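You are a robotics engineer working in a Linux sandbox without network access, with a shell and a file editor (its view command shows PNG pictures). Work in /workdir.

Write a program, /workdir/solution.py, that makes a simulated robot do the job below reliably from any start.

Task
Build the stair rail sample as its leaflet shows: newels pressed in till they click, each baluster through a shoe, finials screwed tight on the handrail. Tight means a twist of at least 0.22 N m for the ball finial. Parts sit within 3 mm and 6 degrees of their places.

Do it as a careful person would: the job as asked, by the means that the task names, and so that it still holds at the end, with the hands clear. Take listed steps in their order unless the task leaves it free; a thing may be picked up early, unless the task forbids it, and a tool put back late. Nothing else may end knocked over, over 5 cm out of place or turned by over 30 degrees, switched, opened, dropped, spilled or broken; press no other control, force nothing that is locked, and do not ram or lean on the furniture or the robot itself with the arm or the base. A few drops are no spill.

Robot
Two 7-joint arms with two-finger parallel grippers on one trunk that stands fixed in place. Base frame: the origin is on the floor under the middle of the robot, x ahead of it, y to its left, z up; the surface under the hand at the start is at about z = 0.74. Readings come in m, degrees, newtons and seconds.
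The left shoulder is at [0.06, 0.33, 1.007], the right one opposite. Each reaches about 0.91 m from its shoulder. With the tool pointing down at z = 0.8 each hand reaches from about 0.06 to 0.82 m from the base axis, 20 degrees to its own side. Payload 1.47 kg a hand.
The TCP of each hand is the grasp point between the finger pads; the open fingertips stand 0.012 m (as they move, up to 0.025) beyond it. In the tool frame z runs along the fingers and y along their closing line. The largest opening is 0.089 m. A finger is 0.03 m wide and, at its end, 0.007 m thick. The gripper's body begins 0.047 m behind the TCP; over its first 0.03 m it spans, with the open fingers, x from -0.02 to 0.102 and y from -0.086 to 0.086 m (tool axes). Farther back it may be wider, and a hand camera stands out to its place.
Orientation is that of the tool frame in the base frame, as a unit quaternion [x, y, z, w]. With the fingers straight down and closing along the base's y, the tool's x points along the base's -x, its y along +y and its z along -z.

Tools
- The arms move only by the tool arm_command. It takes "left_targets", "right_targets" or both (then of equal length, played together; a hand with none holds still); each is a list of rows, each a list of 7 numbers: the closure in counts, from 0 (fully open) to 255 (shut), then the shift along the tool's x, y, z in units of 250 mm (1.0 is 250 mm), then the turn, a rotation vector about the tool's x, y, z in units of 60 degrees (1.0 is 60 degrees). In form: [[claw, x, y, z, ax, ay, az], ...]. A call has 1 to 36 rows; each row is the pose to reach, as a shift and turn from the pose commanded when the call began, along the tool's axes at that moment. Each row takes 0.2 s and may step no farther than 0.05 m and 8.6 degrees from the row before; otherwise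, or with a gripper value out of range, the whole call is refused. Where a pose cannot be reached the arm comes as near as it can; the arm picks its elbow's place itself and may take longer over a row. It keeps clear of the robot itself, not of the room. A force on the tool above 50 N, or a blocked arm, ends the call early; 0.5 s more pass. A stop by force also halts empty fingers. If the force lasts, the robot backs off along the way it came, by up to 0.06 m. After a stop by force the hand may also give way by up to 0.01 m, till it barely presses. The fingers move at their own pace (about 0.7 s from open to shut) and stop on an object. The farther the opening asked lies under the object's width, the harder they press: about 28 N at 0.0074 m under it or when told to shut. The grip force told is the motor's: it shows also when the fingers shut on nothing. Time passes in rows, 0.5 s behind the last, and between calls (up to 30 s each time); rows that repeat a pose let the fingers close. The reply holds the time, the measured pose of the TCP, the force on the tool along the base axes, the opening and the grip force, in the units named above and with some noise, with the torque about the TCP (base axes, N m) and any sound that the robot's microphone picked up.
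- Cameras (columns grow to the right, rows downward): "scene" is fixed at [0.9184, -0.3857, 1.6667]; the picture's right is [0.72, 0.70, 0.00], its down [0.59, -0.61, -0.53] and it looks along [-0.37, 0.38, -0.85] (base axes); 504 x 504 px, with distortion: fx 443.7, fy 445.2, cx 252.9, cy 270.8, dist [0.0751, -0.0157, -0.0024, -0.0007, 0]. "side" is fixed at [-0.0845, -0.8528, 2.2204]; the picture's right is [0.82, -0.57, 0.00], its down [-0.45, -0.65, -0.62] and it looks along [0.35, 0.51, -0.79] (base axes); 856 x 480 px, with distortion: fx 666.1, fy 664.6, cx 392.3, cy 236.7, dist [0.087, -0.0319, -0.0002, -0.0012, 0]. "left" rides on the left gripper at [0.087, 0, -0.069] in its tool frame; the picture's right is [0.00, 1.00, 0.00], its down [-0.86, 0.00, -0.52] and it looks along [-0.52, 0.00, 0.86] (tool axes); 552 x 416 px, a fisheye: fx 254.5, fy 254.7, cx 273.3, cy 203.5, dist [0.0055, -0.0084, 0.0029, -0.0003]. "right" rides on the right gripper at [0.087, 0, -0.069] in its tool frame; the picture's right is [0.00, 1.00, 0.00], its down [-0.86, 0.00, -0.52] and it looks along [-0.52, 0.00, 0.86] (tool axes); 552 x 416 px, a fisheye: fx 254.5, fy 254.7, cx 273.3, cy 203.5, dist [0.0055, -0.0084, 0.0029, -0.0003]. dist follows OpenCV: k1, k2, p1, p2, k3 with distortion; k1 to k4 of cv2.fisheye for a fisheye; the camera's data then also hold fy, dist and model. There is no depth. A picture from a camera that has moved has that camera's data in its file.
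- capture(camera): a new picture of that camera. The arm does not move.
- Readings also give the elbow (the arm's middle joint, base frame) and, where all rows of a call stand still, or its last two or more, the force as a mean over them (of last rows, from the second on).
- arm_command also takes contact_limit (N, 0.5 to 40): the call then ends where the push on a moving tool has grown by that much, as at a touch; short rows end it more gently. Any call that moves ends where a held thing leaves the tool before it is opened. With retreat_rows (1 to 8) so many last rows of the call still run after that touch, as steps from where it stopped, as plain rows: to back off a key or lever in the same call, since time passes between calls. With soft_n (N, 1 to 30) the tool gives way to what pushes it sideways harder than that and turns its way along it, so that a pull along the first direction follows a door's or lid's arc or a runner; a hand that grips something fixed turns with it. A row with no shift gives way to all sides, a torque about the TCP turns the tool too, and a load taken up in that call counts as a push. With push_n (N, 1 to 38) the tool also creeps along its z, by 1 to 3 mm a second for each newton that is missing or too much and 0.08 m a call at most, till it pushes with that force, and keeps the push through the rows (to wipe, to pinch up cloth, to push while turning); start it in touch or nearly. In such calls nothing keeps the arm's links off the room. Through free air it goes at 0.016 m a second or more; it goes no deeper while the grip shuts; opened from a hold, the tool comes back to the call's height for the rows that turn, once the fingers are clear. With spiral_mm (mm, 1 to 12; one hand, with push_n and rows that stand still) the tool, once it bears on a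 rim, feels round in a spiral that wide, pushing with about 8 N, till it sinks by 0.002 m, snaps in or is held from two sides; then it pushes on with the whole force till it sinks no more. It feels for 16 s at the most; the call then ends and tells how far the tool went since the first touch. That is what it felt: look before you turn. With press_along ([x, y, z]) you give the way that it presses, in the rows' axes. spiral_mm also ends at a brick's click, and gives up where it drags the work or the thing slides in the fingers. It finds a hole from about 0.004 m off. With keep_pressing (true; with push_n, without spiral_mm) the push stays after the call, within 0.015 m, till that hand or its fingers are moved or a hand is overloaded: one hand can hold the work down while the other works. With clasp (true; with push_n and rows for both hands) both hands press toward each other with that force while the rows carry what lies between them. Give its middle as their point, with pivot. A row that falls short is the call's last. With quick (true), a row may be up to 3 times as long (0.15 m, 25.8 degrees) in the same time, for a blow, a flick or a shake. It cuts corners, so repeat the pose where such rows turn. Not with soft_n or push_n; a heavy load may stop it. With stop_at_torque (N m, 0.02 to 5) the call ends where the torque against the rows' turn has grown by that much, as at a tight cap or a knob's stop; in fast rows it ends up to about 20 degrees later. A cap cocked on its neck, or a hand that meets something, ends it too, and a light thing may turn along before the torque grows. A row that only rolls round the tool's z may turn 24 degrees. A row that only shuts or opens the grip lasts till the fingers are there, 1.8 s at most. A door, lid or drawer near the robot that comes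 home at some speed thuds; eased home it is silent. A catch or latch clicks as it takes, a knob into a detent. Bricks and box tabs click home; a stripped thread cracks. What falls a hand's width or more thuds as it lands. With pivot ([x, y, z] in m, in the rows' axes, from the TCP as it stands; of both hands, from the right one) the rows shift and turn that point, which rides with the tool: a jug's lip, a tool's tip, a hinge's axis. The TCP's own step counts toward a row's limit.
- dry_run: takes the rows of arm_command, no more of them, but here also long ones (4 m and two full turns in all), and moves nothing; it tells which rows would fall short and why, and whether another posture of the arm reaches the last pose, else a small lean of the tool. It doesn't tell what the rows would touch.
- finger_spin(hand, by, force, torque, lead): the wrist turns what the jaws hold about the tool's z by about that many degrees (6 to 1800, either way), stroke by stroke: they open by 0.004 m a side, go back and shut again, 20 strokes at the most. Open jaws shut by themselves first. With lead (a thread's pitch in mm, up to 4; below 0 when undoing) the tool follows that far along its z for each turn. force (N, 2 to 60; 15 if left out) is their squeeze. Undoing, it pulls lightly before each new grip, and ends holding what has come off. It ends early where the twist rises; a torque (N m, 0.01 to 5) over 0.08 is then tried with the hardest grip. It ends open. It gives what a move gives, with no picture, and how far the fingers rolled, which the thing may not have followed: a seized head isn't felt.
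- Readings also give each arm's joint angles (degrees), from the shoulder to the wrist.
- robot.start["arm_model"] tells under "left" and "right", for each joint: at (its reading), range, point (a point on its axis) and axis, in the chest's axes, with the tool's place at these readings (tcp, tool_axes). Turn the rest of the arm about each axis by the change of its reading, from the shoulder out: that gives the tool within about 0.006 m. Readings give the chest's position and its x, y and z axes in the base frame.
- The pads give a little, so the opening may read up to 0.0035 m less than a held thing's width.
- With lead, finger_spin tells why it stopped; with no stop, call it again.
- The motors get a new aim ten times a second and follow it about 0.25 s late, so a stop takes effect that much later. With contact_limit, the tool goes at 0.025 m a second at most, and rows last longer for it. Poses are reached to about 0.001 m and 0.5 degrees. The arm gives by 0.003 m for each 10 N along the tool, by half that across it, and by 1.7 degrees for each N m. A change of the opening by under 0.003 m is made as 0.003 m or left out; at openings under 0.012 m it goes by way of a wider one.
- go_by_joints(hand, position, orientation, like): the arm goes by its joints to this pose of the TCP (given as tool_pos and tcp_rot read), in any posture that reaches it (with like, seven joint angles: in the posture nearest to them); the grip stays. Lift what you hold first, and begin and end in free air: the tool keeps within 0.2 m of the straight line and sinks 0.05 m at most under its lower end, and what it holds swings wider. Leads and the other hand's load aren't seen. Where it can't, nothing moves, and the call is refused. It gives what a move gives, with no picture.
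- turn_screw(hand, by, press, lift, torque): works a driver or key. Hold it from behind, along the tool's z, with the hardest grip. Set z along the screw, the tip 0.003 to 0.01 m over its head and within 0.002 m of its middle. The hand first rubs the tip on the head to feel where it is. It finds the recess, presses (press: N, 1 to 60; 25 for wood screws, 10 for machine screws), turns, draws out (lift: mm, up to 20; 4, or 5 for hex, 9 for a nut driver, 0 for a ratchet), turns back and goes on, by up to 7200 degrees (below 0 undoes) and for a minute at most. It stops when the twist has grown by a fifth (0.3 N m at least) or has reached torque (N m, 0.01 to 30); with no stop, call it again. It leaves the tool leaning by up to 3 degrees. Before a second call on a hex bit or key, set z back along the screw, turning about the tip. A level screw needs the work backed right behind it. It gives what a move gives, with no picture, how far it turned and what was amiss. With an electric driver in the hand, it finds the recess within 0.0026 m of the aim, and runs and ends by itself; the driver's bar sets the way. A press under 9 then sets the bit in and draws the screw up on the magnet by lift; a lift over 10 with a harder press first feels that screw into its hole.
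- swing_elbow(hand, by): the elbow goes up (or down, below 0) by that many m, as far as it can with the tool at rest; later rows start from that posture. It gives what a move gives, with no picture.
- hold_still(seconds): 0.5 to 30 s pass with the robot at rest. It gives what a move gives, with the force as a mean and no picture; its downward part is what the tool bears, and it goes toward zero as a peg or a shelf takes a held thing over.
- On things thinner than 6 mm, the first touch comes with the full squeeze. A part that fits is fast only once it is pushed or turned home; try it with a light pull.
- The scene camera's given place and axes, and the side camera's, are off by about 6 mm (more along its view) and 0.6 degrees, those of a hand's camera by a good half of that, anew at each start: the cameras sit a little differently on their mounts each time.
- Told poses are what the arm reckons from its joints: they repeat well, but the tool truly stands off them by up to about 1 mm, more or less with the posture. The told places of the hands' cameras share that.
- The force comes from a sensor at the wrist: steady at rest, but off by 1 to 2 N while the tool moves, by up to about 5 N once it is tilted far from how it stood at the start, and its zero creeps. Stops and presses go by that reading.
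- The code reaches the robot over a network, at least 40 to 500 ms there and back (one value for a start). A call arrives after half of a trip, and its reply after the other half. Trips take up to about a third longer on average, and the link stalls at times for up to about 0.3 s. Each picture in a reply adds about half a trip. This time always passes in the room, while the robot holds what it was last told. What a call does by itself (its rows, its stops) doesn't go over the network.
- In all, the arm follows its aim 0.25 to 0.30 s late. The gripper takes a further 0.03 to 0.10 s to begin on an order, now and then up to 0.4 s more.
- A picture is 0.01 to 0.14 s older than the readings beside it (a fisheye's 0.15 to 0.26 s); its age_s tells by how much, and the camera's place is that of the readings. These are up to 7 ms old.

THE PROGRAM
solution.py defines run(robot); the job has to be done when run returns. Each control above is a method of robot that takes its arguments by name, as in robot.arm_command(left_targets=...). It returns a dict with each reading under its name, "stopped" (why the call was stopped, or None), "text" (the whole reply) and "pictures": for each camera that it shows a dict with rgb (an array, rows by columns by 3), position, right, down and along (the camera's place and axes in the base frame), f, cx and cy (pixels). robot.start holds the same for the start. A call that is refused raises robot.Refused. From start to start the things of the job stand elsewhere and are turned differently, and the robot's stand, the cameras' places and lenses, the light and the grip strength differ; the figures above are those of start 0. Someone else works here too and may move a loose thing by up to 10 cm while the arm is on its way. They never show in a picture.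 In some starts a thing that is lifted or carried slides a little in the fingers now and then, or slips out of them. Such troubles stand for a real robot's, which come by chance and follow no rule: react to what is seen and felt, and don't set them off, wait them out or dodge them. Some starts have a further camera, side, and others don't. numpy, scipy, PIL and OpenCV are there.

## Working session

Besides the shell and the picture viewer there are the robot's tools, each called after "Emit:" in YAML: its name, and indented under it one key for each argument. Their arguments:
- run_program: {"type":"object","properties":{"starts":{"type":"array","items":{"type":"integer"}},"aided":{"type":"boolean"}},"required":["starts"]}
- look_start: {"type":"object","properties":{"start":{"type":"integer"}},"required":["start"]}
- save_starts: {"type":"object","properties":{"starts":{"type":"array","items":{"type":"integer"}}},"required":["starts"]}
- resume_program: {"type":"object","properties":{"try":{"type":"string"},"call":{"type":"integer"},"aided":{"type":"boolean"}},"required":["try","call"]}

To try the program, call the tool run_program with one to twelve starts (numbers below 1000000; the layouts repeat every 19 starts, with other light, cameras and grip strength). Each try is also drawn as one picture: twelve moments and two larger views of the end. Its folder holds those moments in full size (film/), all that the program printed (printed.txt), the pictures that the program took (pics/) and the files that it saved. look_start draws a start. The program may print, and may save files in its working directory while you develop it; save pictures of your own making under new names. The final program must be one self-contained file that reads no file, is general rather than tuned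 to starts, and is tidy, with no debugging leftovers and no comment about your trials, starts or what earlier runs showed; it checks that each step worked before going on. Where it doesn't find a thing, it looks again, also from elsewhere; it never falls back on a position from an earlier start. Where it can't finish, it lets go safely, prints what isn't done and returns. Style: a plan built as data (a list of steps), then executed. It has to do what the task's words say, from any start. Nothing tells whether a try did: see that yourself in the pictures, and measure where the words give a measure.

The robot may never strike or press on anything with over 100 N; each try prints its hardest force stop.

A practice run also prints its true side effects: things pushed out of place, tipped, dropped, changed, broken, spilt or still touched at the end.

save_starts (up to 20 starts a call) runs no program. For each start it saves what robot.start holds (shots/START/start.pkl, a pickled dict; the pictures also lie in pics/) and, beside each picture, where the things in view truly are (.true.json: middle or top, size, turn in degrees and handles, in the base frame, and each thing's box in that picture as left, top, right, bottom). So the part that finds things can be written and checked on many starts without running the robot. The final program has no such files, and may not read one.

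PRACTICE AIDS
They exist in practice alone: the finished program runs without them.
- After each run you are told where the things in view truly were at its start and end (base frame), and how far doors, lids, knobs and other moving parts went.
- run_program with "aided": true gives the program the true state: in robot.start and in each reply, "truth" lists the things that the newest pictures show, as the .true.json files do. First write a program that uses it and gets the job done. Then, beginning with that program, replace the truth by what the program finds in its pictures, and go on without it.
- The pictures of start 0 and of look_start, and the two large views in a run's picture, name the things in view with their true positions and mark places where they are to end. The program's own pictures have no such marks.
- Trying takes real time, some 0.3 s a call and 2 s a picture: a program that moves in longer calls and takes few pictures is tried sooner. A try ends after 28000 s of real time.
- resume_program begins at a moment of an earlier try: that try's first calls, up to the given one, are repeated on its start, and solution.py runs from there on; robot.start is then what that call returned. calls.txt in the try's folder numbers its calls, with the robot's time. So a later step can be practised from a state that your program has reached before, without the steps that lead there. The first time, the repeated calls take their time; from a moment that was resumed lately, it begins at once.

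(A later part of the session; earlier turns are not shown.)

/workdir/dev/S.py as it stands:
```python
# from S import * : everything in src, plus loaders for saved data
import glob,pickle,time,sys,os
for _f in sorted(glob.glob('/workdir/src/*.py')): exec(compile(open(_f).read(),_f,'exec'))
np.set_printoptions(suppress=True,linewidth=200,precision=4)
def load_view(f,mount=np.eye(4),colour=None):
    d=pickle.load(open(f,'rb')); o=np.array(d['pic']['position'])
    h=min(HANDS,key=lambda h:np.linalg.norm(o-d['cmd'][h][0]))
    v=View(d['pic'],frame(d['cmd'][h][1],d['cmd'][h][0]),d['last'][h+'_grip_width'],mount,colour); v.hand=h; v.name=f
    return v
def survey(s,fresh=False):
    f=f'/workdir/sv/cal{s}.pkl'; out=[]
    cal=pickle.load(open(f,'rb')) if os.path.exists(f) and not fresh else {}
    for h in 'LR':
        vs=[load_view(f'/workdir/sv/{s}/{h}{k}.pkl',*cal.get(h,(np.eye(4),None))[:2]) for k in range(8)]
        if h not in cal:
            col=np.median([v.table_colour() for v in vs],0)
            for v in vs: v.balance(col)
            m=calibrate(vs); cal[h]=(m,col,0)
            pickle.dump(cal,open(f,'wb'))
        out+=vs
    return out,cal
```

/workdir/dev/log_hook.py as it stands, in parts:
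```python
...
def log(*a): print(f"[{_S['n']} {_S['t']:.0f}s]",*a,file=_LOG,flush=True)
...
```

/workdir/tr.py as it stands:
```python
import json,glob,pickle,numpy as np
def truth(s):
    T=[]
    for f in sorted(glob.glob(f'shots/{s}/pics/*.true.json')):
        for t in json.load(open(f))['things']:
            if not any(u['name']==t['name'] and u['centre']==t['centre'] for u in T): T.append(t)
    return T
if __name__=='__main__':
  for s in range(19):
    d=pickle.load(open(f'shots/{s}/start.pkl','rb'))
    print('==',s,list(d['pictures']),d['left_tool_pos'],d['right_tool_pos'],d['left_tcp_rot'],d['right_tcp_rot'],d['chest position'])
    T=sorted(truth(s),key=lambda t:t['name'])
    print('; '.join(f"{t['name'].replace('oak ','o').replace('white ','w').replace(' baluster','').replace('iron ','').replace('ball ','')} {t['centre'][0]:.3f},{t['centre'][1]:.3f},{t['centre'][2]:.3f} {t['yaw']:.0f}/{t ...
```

```bash
cd /workdir; grep -h "DROP drag" runs/014_start*/log.txt | sed -E 's/^\[[^]]*\] DROP drag handrail//; s/oak //' | cut -c1-190; echo; for n in handrail "shoe rail" baluster newel skirt finial "shoe up"; do echo "--- $n"; grep "DROP [a-z ]*$n" runs/014_start*/log.txt | grep -v "DROP drag" | python3 -c "
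import sys,re
for l in sys.stdin:
    m=re.match(r'runs/014_start(\d+)/log.txt:\[(\d+).*DROP (.*) up (\S+) lean (\d+) \| (.*?) (\[.*?\]) tilt (\d+) yaw (\S+) z (\[.*?\]) was(.*)',l)
    s,n,nm,up,lean,who,c,tilt,yaw,z,was=m.groups();c=eval(c);z=eval(z);was=eval(was) if was.strip() else None
    d=round(1000*((c[0]-was[0][0])**2+(c[1]-was[0][1])**2)**.5) if was else -1
    same=nm.split()[-1]==who.split()[-1]
    if same or d>8 or (was and abs(was[1]-int(tilt))>5): print(f'{s}:{int(eval(up))}', '' if same else '['+who+']',f't{tilt}(was {was[1] if was else None}) z{round(z[0]*1000-740)}-{round(z[1]*1000-740)} d{d}',end=' | ')
"; echo; done
```

```text
 push 18 inset 0.008 way [-20.     0.01   0.  ] | handrail [0.43, 0.052, 0.76] tilt 0 yaw -88.0 z [0.74, 0.78] was ([0.448, 0.053, 0.76], 0, -90.0)
 push 18 inset 0.0 way [20.   -0.01 -0.  ] | handrail [0.45, 0.048, 0.76] tilt 0 yaw -94.0 z [0.74, 0.78] was ([0.43, 0.052, 0.76], 0, -88.0)
 push 18 inset 0.008 way [-20.    0.1   0. ] | handrail [0.43, 0.078, 0.76] tilt 0 yaw -87.0 z [0.74, 0.78] was ([0.445, 0.08, 0.76], 0, -90.0)
 push 18 inset 0.008 way [-20.    0.1   0. ] | white newel [0.382, 0.329, 0.761] tilt 90 yaw 97.0 z [0.74, 0.782] was ([0.386, 0.328, 0.761], 90, 83.0)
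 push 18 inset 0.0 way [20.  -0.1 -0. ] | handrail [0.448, 0.075, 0.76] tilt 0 yaw -94.0 z [0.74, 0.78] was ([0.43, 0.078, 0.76], 0, -87.0)
 push 8 inset 0.008 way [-20.     0.13   0.  ] | handrail [0.325, 0.055, 0.76] tilt 0 yaw 90.0 z [0.74, 0.78] was ([0.327, 0.055, 0.76], 0, 89.0)
 push 8 inset 0.0 way [20.   -0.13 -0.  ] | handrail [0.339, 0.054, 0.76] tilt 0 yaw 90.0 z [0.74, 0.78] was ([0.325, 0.055, 0.76], 0, 90.0)
 push 5 inset 0.0 way [20.   -0.15 -0.  ] | handrail [0.467, 0.114, 0.76] tilt 0 yaw -90.0 z [0.74, 0.78] was ([0.461, 0.115, 0.76], 0, -90.0)
 push 8 inset 0.0 way [-20.    -0.24   0.  ] | handrail [0.397, -0.035, 0.76] tilt 0 yaw 91.0 z [0.74, 0.78] was ([0.399, -0.036, 0.76], 0, 91.0)
 push 8 inset 0.008 way [20.    0.24 -0.  ] | handrail [0.41, -0.034, 0.76] tilt 0 yaw 90.0 z [0.74, 0.78] was ([0.397, -0.035, 0.76], 0, 91.0)
 push 18 inset 0.0 way [-20.    -0.14   0.  ] | handrail [0.334, -0.047, 0.76] tilt 0 yaw 91.0 z [0.74, 0.78] was ([0.348, -0.05, 0.76], 0, 90.0)
 push 18 inset 0.008 way [20.    0.14 -0.  ] | handrail [0.354, -0.041, 0.76] tilt 0 yaw 96.0 z [0.74, 0.78] was ([0.334, -0.047, 0.76], 0, 91.0)
 push 5 inset 0.0 way [19.99  0.63 -0.  ] | handrail [0.444, -0.013, 0.76] tilt 0 yaw -88.0 z [0.74, 0.78] was ([0.441, -0.014, 0.76], 0, -88.0)
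 push 18 inset 0.0 way [-19.99  -0.64   0.  ] | handrail [0.393, -0.02, 0.76] tilt 0 yaw -89.0 z [0.74, 0.78] was ([0.405, -0.021, 0.76], 0, -88.0)
 push 18 inset 0.008 way [19.99  0.64 -0.  ] | handrail [0.411, -0.015, 0.76] tilt 0 yaw -86.0 z [0.74, 0.78] was ([0.393, -0.02, 0.76], 0, -89.0)
 push 5 inset 0.008 way [20.    0.17 -0.  ] | handrail [0.334, 0.008, 0.76] tilt 0 yaw -89.0 z [0.74, 0.78] was ([0.329, 0.009, 0.76], 0, -90.0)
 push 18 inset 0.008 way [-20.    -0.09   0.  ] | handrail [0.456, 0.032, 0.76] tilt 0 yaw -90.0 z [0.74, 0.78] was ([0.475, 0.034, 0.76], 0, -90.0)
 push 18 inset 0.0 way [20.    0.09 -0.  ] | handrail [0.476, 0.029, 0.76] tilt 0 yaw -94.0 z [0.74, 0.78] was ([0.456, 0.032, 0.76], 0, -90.0)
 push 5 inset 0.0 way [19.99 -0.49 -0.  ] | handrail [0.394, 0.078, 0.76] tilt 0 yaw -92.0 z [0.74, 0.78] was ([0.391, 0.078, 0.76], 0, -92.0)

--- handrail
0:83  t0(was 0) z0-40 d3 | 1:137  t0(was 0) z0-40 d17 | 12:153  t90(was 0) z0-52 d35 | 16:134  t0(was 0) z0-40 d9 | 17:159  t90(was 0) z0-52 d12 | 2:83  t0(was 0) z0-40 d9 | 4:166  t180(was 0) z-740--700 d98 | 5:91  t0(was 0) z0-40 d27 | 7:48  t0(was 0) z0-40 d4 | 8:137  t90(was 0) z0-52 d14 | 9:185  t0(was 0) z0-40 d23 | 
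--- shoe rail
0:97  t0(was 0) z0-16 d16 | 0:97 [ball finial] t88(was 88) z-1-35 d143 | 12:38  t0(was 0) z0-16 d3 | 16:222  t0(was 0) z0-16 d25 | 17:41  t0(was 0) z0-16 d4 | 2:169  t0(was 0) z0-16 d35 | 4:163  t90(was 0) z0-46 d17 | 5:188  t0(was 0) z0-16 d20 | 7:114  t0(was 0) z0-16 d14 | 9:80  t0(was 0) z0-16 d3 | 9:80 [oak newel skirt] t0(was 22) z0-26 d4 | 
--- baluster
0:205  t0(was 0) z0-193 d58 | 0:123  t92(was 0) z31-53 d125 | 1:204  t5(was 0) z5-201 d7 | 1:204  t90(was 0) z36-56 d35 | 11:169  t0(was 0) z38-231 d30 | 11:95  t4(was 0) z5-200 d5 | 12:150  t90(was 0) z0-16 d191 | 12:116  t0(was 0) z38-231 d14 | 16:176  t109(was 0) z-5-75 d66 | 16:201  t0(was 0) z38-231 d23 | 16:317  t87(was 0) z-7-31 d148 | 17:151  t90(was 0) z0-16 d126 | 17:195  t89(was 90) z-2-18 d6 | 17:195  t87(was 0) z-9-33 d145 | 17:173  t83(was 0) z24-74 d4 | 17:173  t87(was 0) z-9-33 d79 | 2:186  t0(was 0) z6-199 d2 | 2:186  t0(was 0) z6-199 d2 | 2:186  t110(was 0) z-5-76 d128 | 4:149  t0(was 0) z38-231 d30 | 5:99  t90(was 0) z-2-18 d105 | 5:281  t104(was 0) z-10-64 d105 | 5:245  t0(was 0) z0-193 d44 | 7:190  t0(was 0) z38-231 d26 | 8:183  t0(was 0) z0-193 d47 | 9:104  t105(was 0) z-10-68 d94 | 9:113  t4(was 0) z6-200 d6 | 9:113  t87(was 0) z29-71 d104 | 9:68  t4(was 4) z6-200 d3 | 
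--- newel
0:39  t90(was 90) z0-42 d6 | 0:56  t90(was 90) z0-42 d6 | 0:56 [ball finial] t88(was 88) z-9-42 d143 | 1:29  t0(was 0) z0-233 d2 | 11:119  t0(was 0) z0-233 d31 | 11:159  t90(was 90) z0-42 d38 | 12:54  t90(was 90) z0-42 d5 | 16:122  t90(was 90) z0-42 d51 | 16:112 [oak newel skirt] t0(was 0) z0-26 d50 | 16:112  t90(was 90) z0-42 d11 | 17:63  t90(was 90) z0-42 d18 | 17:216  t100(was 90) z-10-77 d165 | 2:40  t90(was 0) z0-42 d151 | 2:214 [white newel skirt] t0(was 0) z0-26 d40 | 2:214  t87(was 0) z-1-52 d93 | 4:161  t90(was 90) z0-42 d43 | 5:134  t90(was 90) z0-42 d11 | 5:134  t90(was 90) z0-42 d2 | 5:60 [oak newel skirt] t0(was 0) z0-26 d16 | 5:60  t90(was 90) z0-42 d20 | 7:135  t0(was 0) z0-233 d40 | 7:255  t90(was 90) z0-42 d87 | 8:231  t90(was 90) z-740--698 d836 | 9:236  t90(was 90) z0-42 d27 | 9:236  t90(was 90) z0-42 d14 | 
--- skirt
0:96  t0(was 0) z0-26 d25 | 0:87  t0(was 0) z0-26 d19 | 1:87  t0(was 0) z0-26 d46 | 11:172  t0(was 0) z0-26 d57 | 12:90  t0(was 0) z0-26 d45 | 12:232  t0(was 0) z0-26 d35 | 16:87  t0(was 0) z0-26 d21 | 17:139  t0(was 0) z0-26 d90 | 2:76  t0(was 0) z0-26 d4 | 4:138  t0(was 0) z0-26 d31 | 5:130  t0(was 0) z0-26 d90 | 5:211  t28(was 0) z0-51 d29 | 7:97  t0(was 0) z0-26 d34 | 9:253  t22(was 0) z0-49 d88 | 9:114  t0(was 0) z0-26 d16 | 
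--- finial
0:127  t88(was 88) z-9-42 d80 | 11:238  t89(was 88) z-5-38 d40 | 17:50  t88(was 88) z-9-42 d55 | 2:128  t147(was 88) z-10-60 d126 | 5:56  t89(was 88) z-5-38 d84 | 7:26  t89(was 88) z-5-38 d30 | 9:96  t89(was 88) z-745--702 d689 | 
--- shoe up
0:69  t0(was 0) z0-22 d6 | 0:101  t0(was 0) z0-22 d34 | 11:140  t180(was 0) z0-22 d7 | 11:88  t0(was 0) z0-22 d29 | 12:141  t29(was 0) z0-35 d94 | 12:38  t0(was 0) z0-22 d2 | 16:141  t117(was 0) z-5-34 d63 | 16:141  t0(was 0) z0-22 d101 | 17:214  t0(was 0) z38-60 d112 | 17:200  t0(was 0) z0-22 d18 | 2:266  t0(was 0) z0-22 d54 | 2:266 [twisted baluster] t109(was 110) z-5-73 d9 | 2:213  t0(was 0) z0-22 d9 | 2:213  t117(was 0) z-5-34 d81 | 4:69  t0(was 0) z0-22 d2 | 4:83  t117(was 0) z-5-34 d4 | 5:110  t0(was 0) z0-22 d2 | 7:106  t117(was 0) z-5-34 d31 | 9:75  t0(was 0) z0-22 d19 | 9:109  t0(was 0) z0-22 d9 | 
```

```bash
cd /workdir; grep -h "TROUBLE\|no move\|no stop\|Traceback" runs/014_start*/log.txt | cut -c1-150 | sed -E 's/^\[[^]]*\]//' | sort | uniq -c | sort -rn | head -20; for s in 0 2 5 9 12; do awk '/== take/{n=$5" "$6} /tare/{a=b;b=$0} /lifted/{print n; print "   ",substr(a,index(a,"F")); print "   ",substr($0,index($0,"F"))}' runs/014_start$s/log.txt | grep -A2 "rail" | tr -s ' ' | paste - - - - | cut -c1-200; done
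```

```text
     12  TROUBLE no clear way for the right hand
      8  no move for twisted baluster
      7  no move for finial
      6  no move for knuckle baluster
      3  no move for oak skirt
      3  TROUBLE in take no clear way for the right hand
      2  no stop
      1  no move for white skirt
      1  no move for handrail
      1  TROUBLE the twisted baluster slipped out of the fingers
      1  TROUBLE the shoe slipped out of the fingers
      1  TROUBLE the oak newel is not where it was
      1  TROUBLE the finial is not where it was
      1  TROUBLE in take the twisted baluster slipped out of the fingers
      1  TROUBLE in take the shoe slipped out of the fingers
      1  TROUBLE in take the oak newel is not where it was
      1  TROUBLE in take the finial is not where it was
right handrail	 F [-0.2 0.2 0.2] M [-10. -40. 0.]	 F [-0.1 -0.1 -5.2] M [ 20. -20. 0.] lever [ 0.97 0.46 -9.54]	
left handrail	 F [0.5 0.1 0.3] M [-20. 80. 0.]	 F [ 0.2 -0.1 -5.1] M [10. 30. 0.] lever [-1.24 0.21 -8.85]	
left handrail	 F [0.1 0.3 0.1] M [-40. 30. 0.]	 F [ 0. 0. -4.8] M [0. 0. 0.] lever [-0.44 -0.27 -8.77]	
right handrail	 F [ 0.2 0.1 -0.1] M [-30. 50. 10.]	 F [ 0.2 0.1 -5.5] M [-20. 40. 0.] lever [ 0.47 0.26 -8.66]	
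left handrail	 F [ 0.2 -0.1 0.1] M [20. 40. 20.]	 F [-0.1 -0.1 -5.3] M [ 0. -20. 20.] lever [-0.78 0.05 -8.77]	
```

```bash
cd /workdir; grep -n "TROUBLE the\|TROUBLE in take the" runs/014_start*/log.txt | cut -c1-150; for s in $(grep -l "TROUBLE the.*slipped" runs/014_start*/log.txt); do grep -B7 "TROUBLE the.*slipped" $s | cut -c1-200; echo; done; grep -h "hold_still\|mean" runs/014_start0/log.txt | head -3
```

```text
runs/014_start1/log.txt:145:[133 258s] TROUBLE in take the shoe slipped out of the fingers
runs/014_start1/log.txt:146:[133 258s] TROUBLE the shoe slipped out of the fingers
runs/014_start4/log.txt:61:[58 112s] TROUBLE in take the twisted baluster slipped out of the fingers
runs/014_start4/log.txt:62:[58 112s] TROUBLE the twisted baluster slipped out of the fingers
runs/014_start4/log.txt:75:[64 126s] TROUBLE in take the finial is not where it was
runs/014_start4/log.txt:76:[64 126s] TROUBLE the finial is not where it was
runs/014_start9/log.txt:279:[258 418s] TROUBLE in take the oak newel is not where it was
runs/014_start9/log.txt:280:[258 418s] TROUBLE the oak newel is not where it was
[129 252s] arm r 18r c135 d[-0. -0. 70.] a0.0 {'contact_limit': 8} p [ 755.5 -124.6  768.9] F [0.0, -0.3, 0.2] M [0.03, -0.01, 0.0] w 0.042  right joints allow a turn about the tool's z of: [200.0, -1
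[130 253s] arm r 1r c255 d[0. 0. 0.] a0.0  p [ 755.4 -124.7  768.8] F [-0.1, -0.3, 0.0] M [0.06, -0.01, 0.0] w 0.0318  right joints allow a turn about the tool's z of: [200.0, -180.0]
[132 255s] look r
[132 255s]    tare F [ 0.1 -0.1  0.1] M [30. 20.  0.]
[132 255s]    fit shoe moved [-0.16 -0.57 -0.06] 0.2deg share 0.55/114 vs truth [-1.71 -1.58 -0.13] yaw -0.2 tilt 0.0/0
[133 258s] arm r 3r c255 d[  2.34   0.1  -24.8 ] a0.0  p [ 755.7 -125.2  794.5] F [0.0, 0.0, -0.4] M [0.0, -0.01, -0.01] w 0.0 STOP stopped in row 3 (right hand): the held thing left the tool; the com
[133 258s] TROUBLE in take the shoe slipped out of the fingers
[133 258s] TROUBLE the shoe slipped out of the fingers

[54 107s] arm r 18r c190 d[ 0. -0. 70.] a0.0 {'contact_limit': 8} p [ 640.1 -319.7  930.4] F [0.0, 0.2, -0.3] M [-0.01, -0.01, 0.0] w 0.0229  right joints allow a turn about the tool's z of: [180.0, -
[55 108s] arm r 1r c255 d[0. 0. 0.] a0.0  p [ 640.2 -319.7  930.5] F [-0.2, 0.2, -0.3] M [-0.02, -0.06, 0.0] w 0.0129  right joints allow a turn about the tool's z of: [180.0, -190.0]
[57 110s] look r
[57 110s]    tare F [-0.1  0.1 -0.4] M [ 10. -30.   0.]
[57 110s]    fit twisted baluster moved [-0.05 -0.25  0.1 ] 0.9deg share 0.31/119 vs truth [-0.2  -0.06 -0.34] yaw 0.6 tilt 0.0/0
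[58 112s] arm r 6r c255 d[  0.02  -0.18 -54.86] a0.0  p [ 639.8 -319.2  979.6] F [-0.5, 0.3, 0.3] M [-0.02, -0.07, 0.0] w 0.0 STOP stopped in row 6 (right hand): the held thing left the tool; the comm
[58 112s] TROUBLE in take the twisted baluster slipped out of the fingers
[58 112s] TROUBLE the twisted baluster slipped out of the fingers
```

```bash
cd /workdir; export OMP_NUM_THREADS=1 OPENBLAS_NUM_THREADS=1; python3 - <<'E'
import glob,re,numpy as np,collections
R=collections.defaultdict(list)
V=lambda s:[np.array(x.split(),float) for x in re.findall(r'\[([-\d. e+]+)\]',s.split(']',1)[1])]
for f in glob.glob('runs/014_start*/log.txt'):
    t=[]
    for l in open(f):
        if '== take' in l: n=l.split()[-1]
        if 'tare' in l: t.append(V(l))
        if 'lifted' in l:
            F,M,L=V(l);F0,M0=t[-2];R[n].append((np.linalg.norm((M-M0)/1000-np.cross(L/1000,F-F0)),np.linalg.norm(M-M0)/1000,-(F-F0)[2]))
for n,v in R.items(): v=np.array(v);print(n,len(v),'resid med/max',np.median(v[:,0]).round(3),v[:,0].max().round(3),'raw max',v[:,1].max().round(3),'weight',np.median(v[:,2]).round(1))
E
cat dev/rv.py; cat dev/t_find.py | head -50; grep -n "SURVEY" runs/014_start*/log.txt | cut -c1-60 | paste - - 
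```

```text
handrail 11 resid med/max 0.039 0.066 raw max 0.064 weight 5.3
baluster 32 resid med/max 0.059 0.201 raw max 0.13 weight 1.4
newel 21 resid med/max 0.055 0.133 raw max 0.216 weight 1.8
skirt 18 resid med/max 0.036 0.113 raw max 0.106 weight 0.4
finial 15 resid med/max 0.036 0.084 raw max 0.076 weight 0.3
shoe 22 resid med/max 0.057 0.134 raw max 0.122 weight 0.4
rail 11 resid med/max 0.059 0.105 raw max 0.093 weight 1.3
# views saved by log_hook
import sys;sys.path.insert(0,'/workdir/dev')
from dr import *
SH={n:x for n,x,_ in KIT}
def rv(run,s,n):
    d=pickle.load(open(f'/workdir/runs/{run:03d}_start{s}/v{n:04d}.pkl','rb'));pic=dict(d['pic']);pic['rgb']=cv2.imdecode(pic['rgb'],1)
    v=View(pic,d['tool'],d['opening'],d['mount'],d['colour']);v.d=d;v.parts=[];v.held=None
    for name,pose,seat,held in d['parts']:
        p=Part(name,SH[name],pose);p.seat=seat;v.parts.append(p)
        if held: v.held=p
    return v
def nums(run,s): return sorted(int(f[-8:-4]) for f in glob.glob(f'/workdir/runs/{run:03d}_start{s}/v0*.pkl')+glob.glob(f'/workdir/runs/{run:03d}_start{s}/v1*.pkl'))
def over(v,parts=None,scale=2,box=None,gam=0.6,dots=True):
    im=cv2.resize((255*(np.clip(v.rgb[...,::-1],0,255)/255)**gam).astype(np.uint8),None,fx=scale,fy=scale,interpolation=cv2.INTER_CUBIC)
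    for p in (v.parts if parts is None else parts) if dots else []:
        o=Outline(p.shape,p.pose,v,[q for q in v.parts if q is not p],3)
        for q,k in zip(o.pixels,o.kind if o.count else []): cv2.circle(im,tuple(np.round(((q+.5)*scale-.5)*4).astype(int)),4,COL[k],-1,cv2.LINE_AA,2)
    if box: x0,y0,x1,y1=[int(k*scale) for k in box];im=im[y0:y1,x0:x1]
    return im
if __name__=='__main__':
    # rv.py scale box|- dots run:start:n ...
    sc=float(sys.argv[1]);box=None if sys.argv[2]=='-' else tuple(map(int,sys.argv[2].split(',')));ims=[]
    for a in sys.argv[4:]:
        v=rv(*map(int,a.split(':')))
        for dots in {'0':[False],'1':[True],'2':[False,True]}[sys.argv[3]]:
            im=np.ascontiguousarray(over(v,None,sc,box,dots=dots));cv2.putText(im,a,(3,14),0,0.5,(0,0,255),1);ims.append(im)
    sheet(ims,max(1,min(len(ims),1900//ims[0].shape[1])))
import sys;sys.path.insert(0,'/workdir/dev');sys.path.insert(0,'/workdir')
from dr import *
import S
os.chdir('/workdir')
from tr import truth
ORDER=KIT
TN={'base':'oak sample base','handrail':'oak handrail','shoe rail':'oak shoe rail','oak skirt':'oak newel skirt','white skirt':'white newel skirt','finial':'ball finial','shoe':'iron shoe'}
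def yaw_part(p): return np.degrees(np.arctan2(p[1,0],p[0,0])) if abs(p[2,2])>.7 else np.degrees(np.arctan2(p[1,2],p[0,2]))
if __name__=='__main__':
  orig=Search.candidates;log=[]
  def cand(self,shape,*a,**k):
    c=orig(self,shape,*a,**k);n=[n for nm,s,n in KIT if s is shape][0];sc=[x[0] for x in c]+[0]*5
    far=[x[0] for x in c[n:] if all(np.linalg.norm(carry(x[1],shape.middle)-carry(y[1],shape.middle))>0.02 for y in c[:n])]+[0]
    log.append(f"{sc[n-1]*100:.0f}/{sc[n]*100:.0f}/{far[0]*100:.0f}".ljust(8));return c
  Search.candidates=cand
  for s in map(int,sys.argv[1:]):
    vs,cal=survey(s);T=truth(s);known=[];t0=time.time();log.clear()
    find_kit(vs,known);bad=[]
    for t in T:
        e=min([np.linalg.norm(p.middle-t['centre']) for p in known if TN.get(p.name,p.name)==t['name']]+[1])
        if e>0.0035: bad.append((t['name'],round(e*1000)))
    print(f'{s:2d}',len(known),*log,bad,round(time.time()-t0),flush=True)
    pickle.dump([(p.name,p.pose) for p in known],open(f'sv/found{s}.pkl','wb'))
runs/014_start0/log.txt:170:[158 262s] SURVEY	runs/014_start0/log.txt:329:[302 496s] SURVEY
runs/014_start1/log.txt:153:[135 261s] SURVEY	runs/014_start1/log.txt:177:[140 280s] SURVEY
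runs/014_start11/log.txt:147:[136 222s] SURVEY	runs/014_start11/log.txt:307:[285 458s] SURVEY
runs/014_start12/log.txt:169:[157 284s] SURVEY	runs/014_start12/log.txt:323:[299 519s] SURVEY
runs/014_start16/log.txt:172:[159 235s] SURVEY	runs/014_start16/log.txt:306:[281 412s] SURVEY
runs/014_start17/log.txt:177:[164 286s] SURVEY	runs/014_start17/log.txt:353:[325 556s] SURVEY
runs/014_start2/log.txt:155:[141 206s] SURVEY	runs/014_start2/log.txt:291:[263 381s] SURVEY
runs/014_start4/log.txt:124:[107 202s] SURVEY	runs/014_start4/log.txt:286:[256 462s] SURVEY
runs/014_start5/log.txt:164:[147 253s] SURVEY	runs/014_start5/log.txt:337:[306 524s] SURVEY
runs/014_start7/log.txt:180:[170 242s] SURVEY	runs/014_start7/log.txt:333:[312 440s] SURVEY
runs/014_start8/log.txt:150:[140 219s] SURVEY	runs/014_start8/log.txt:302:[284 442s] SURVEY
runs/014_start9/log.txt:179:[166 277s] SURVEY	runs/014_start9/log.txt:344:[313 501s] SURVEY
```

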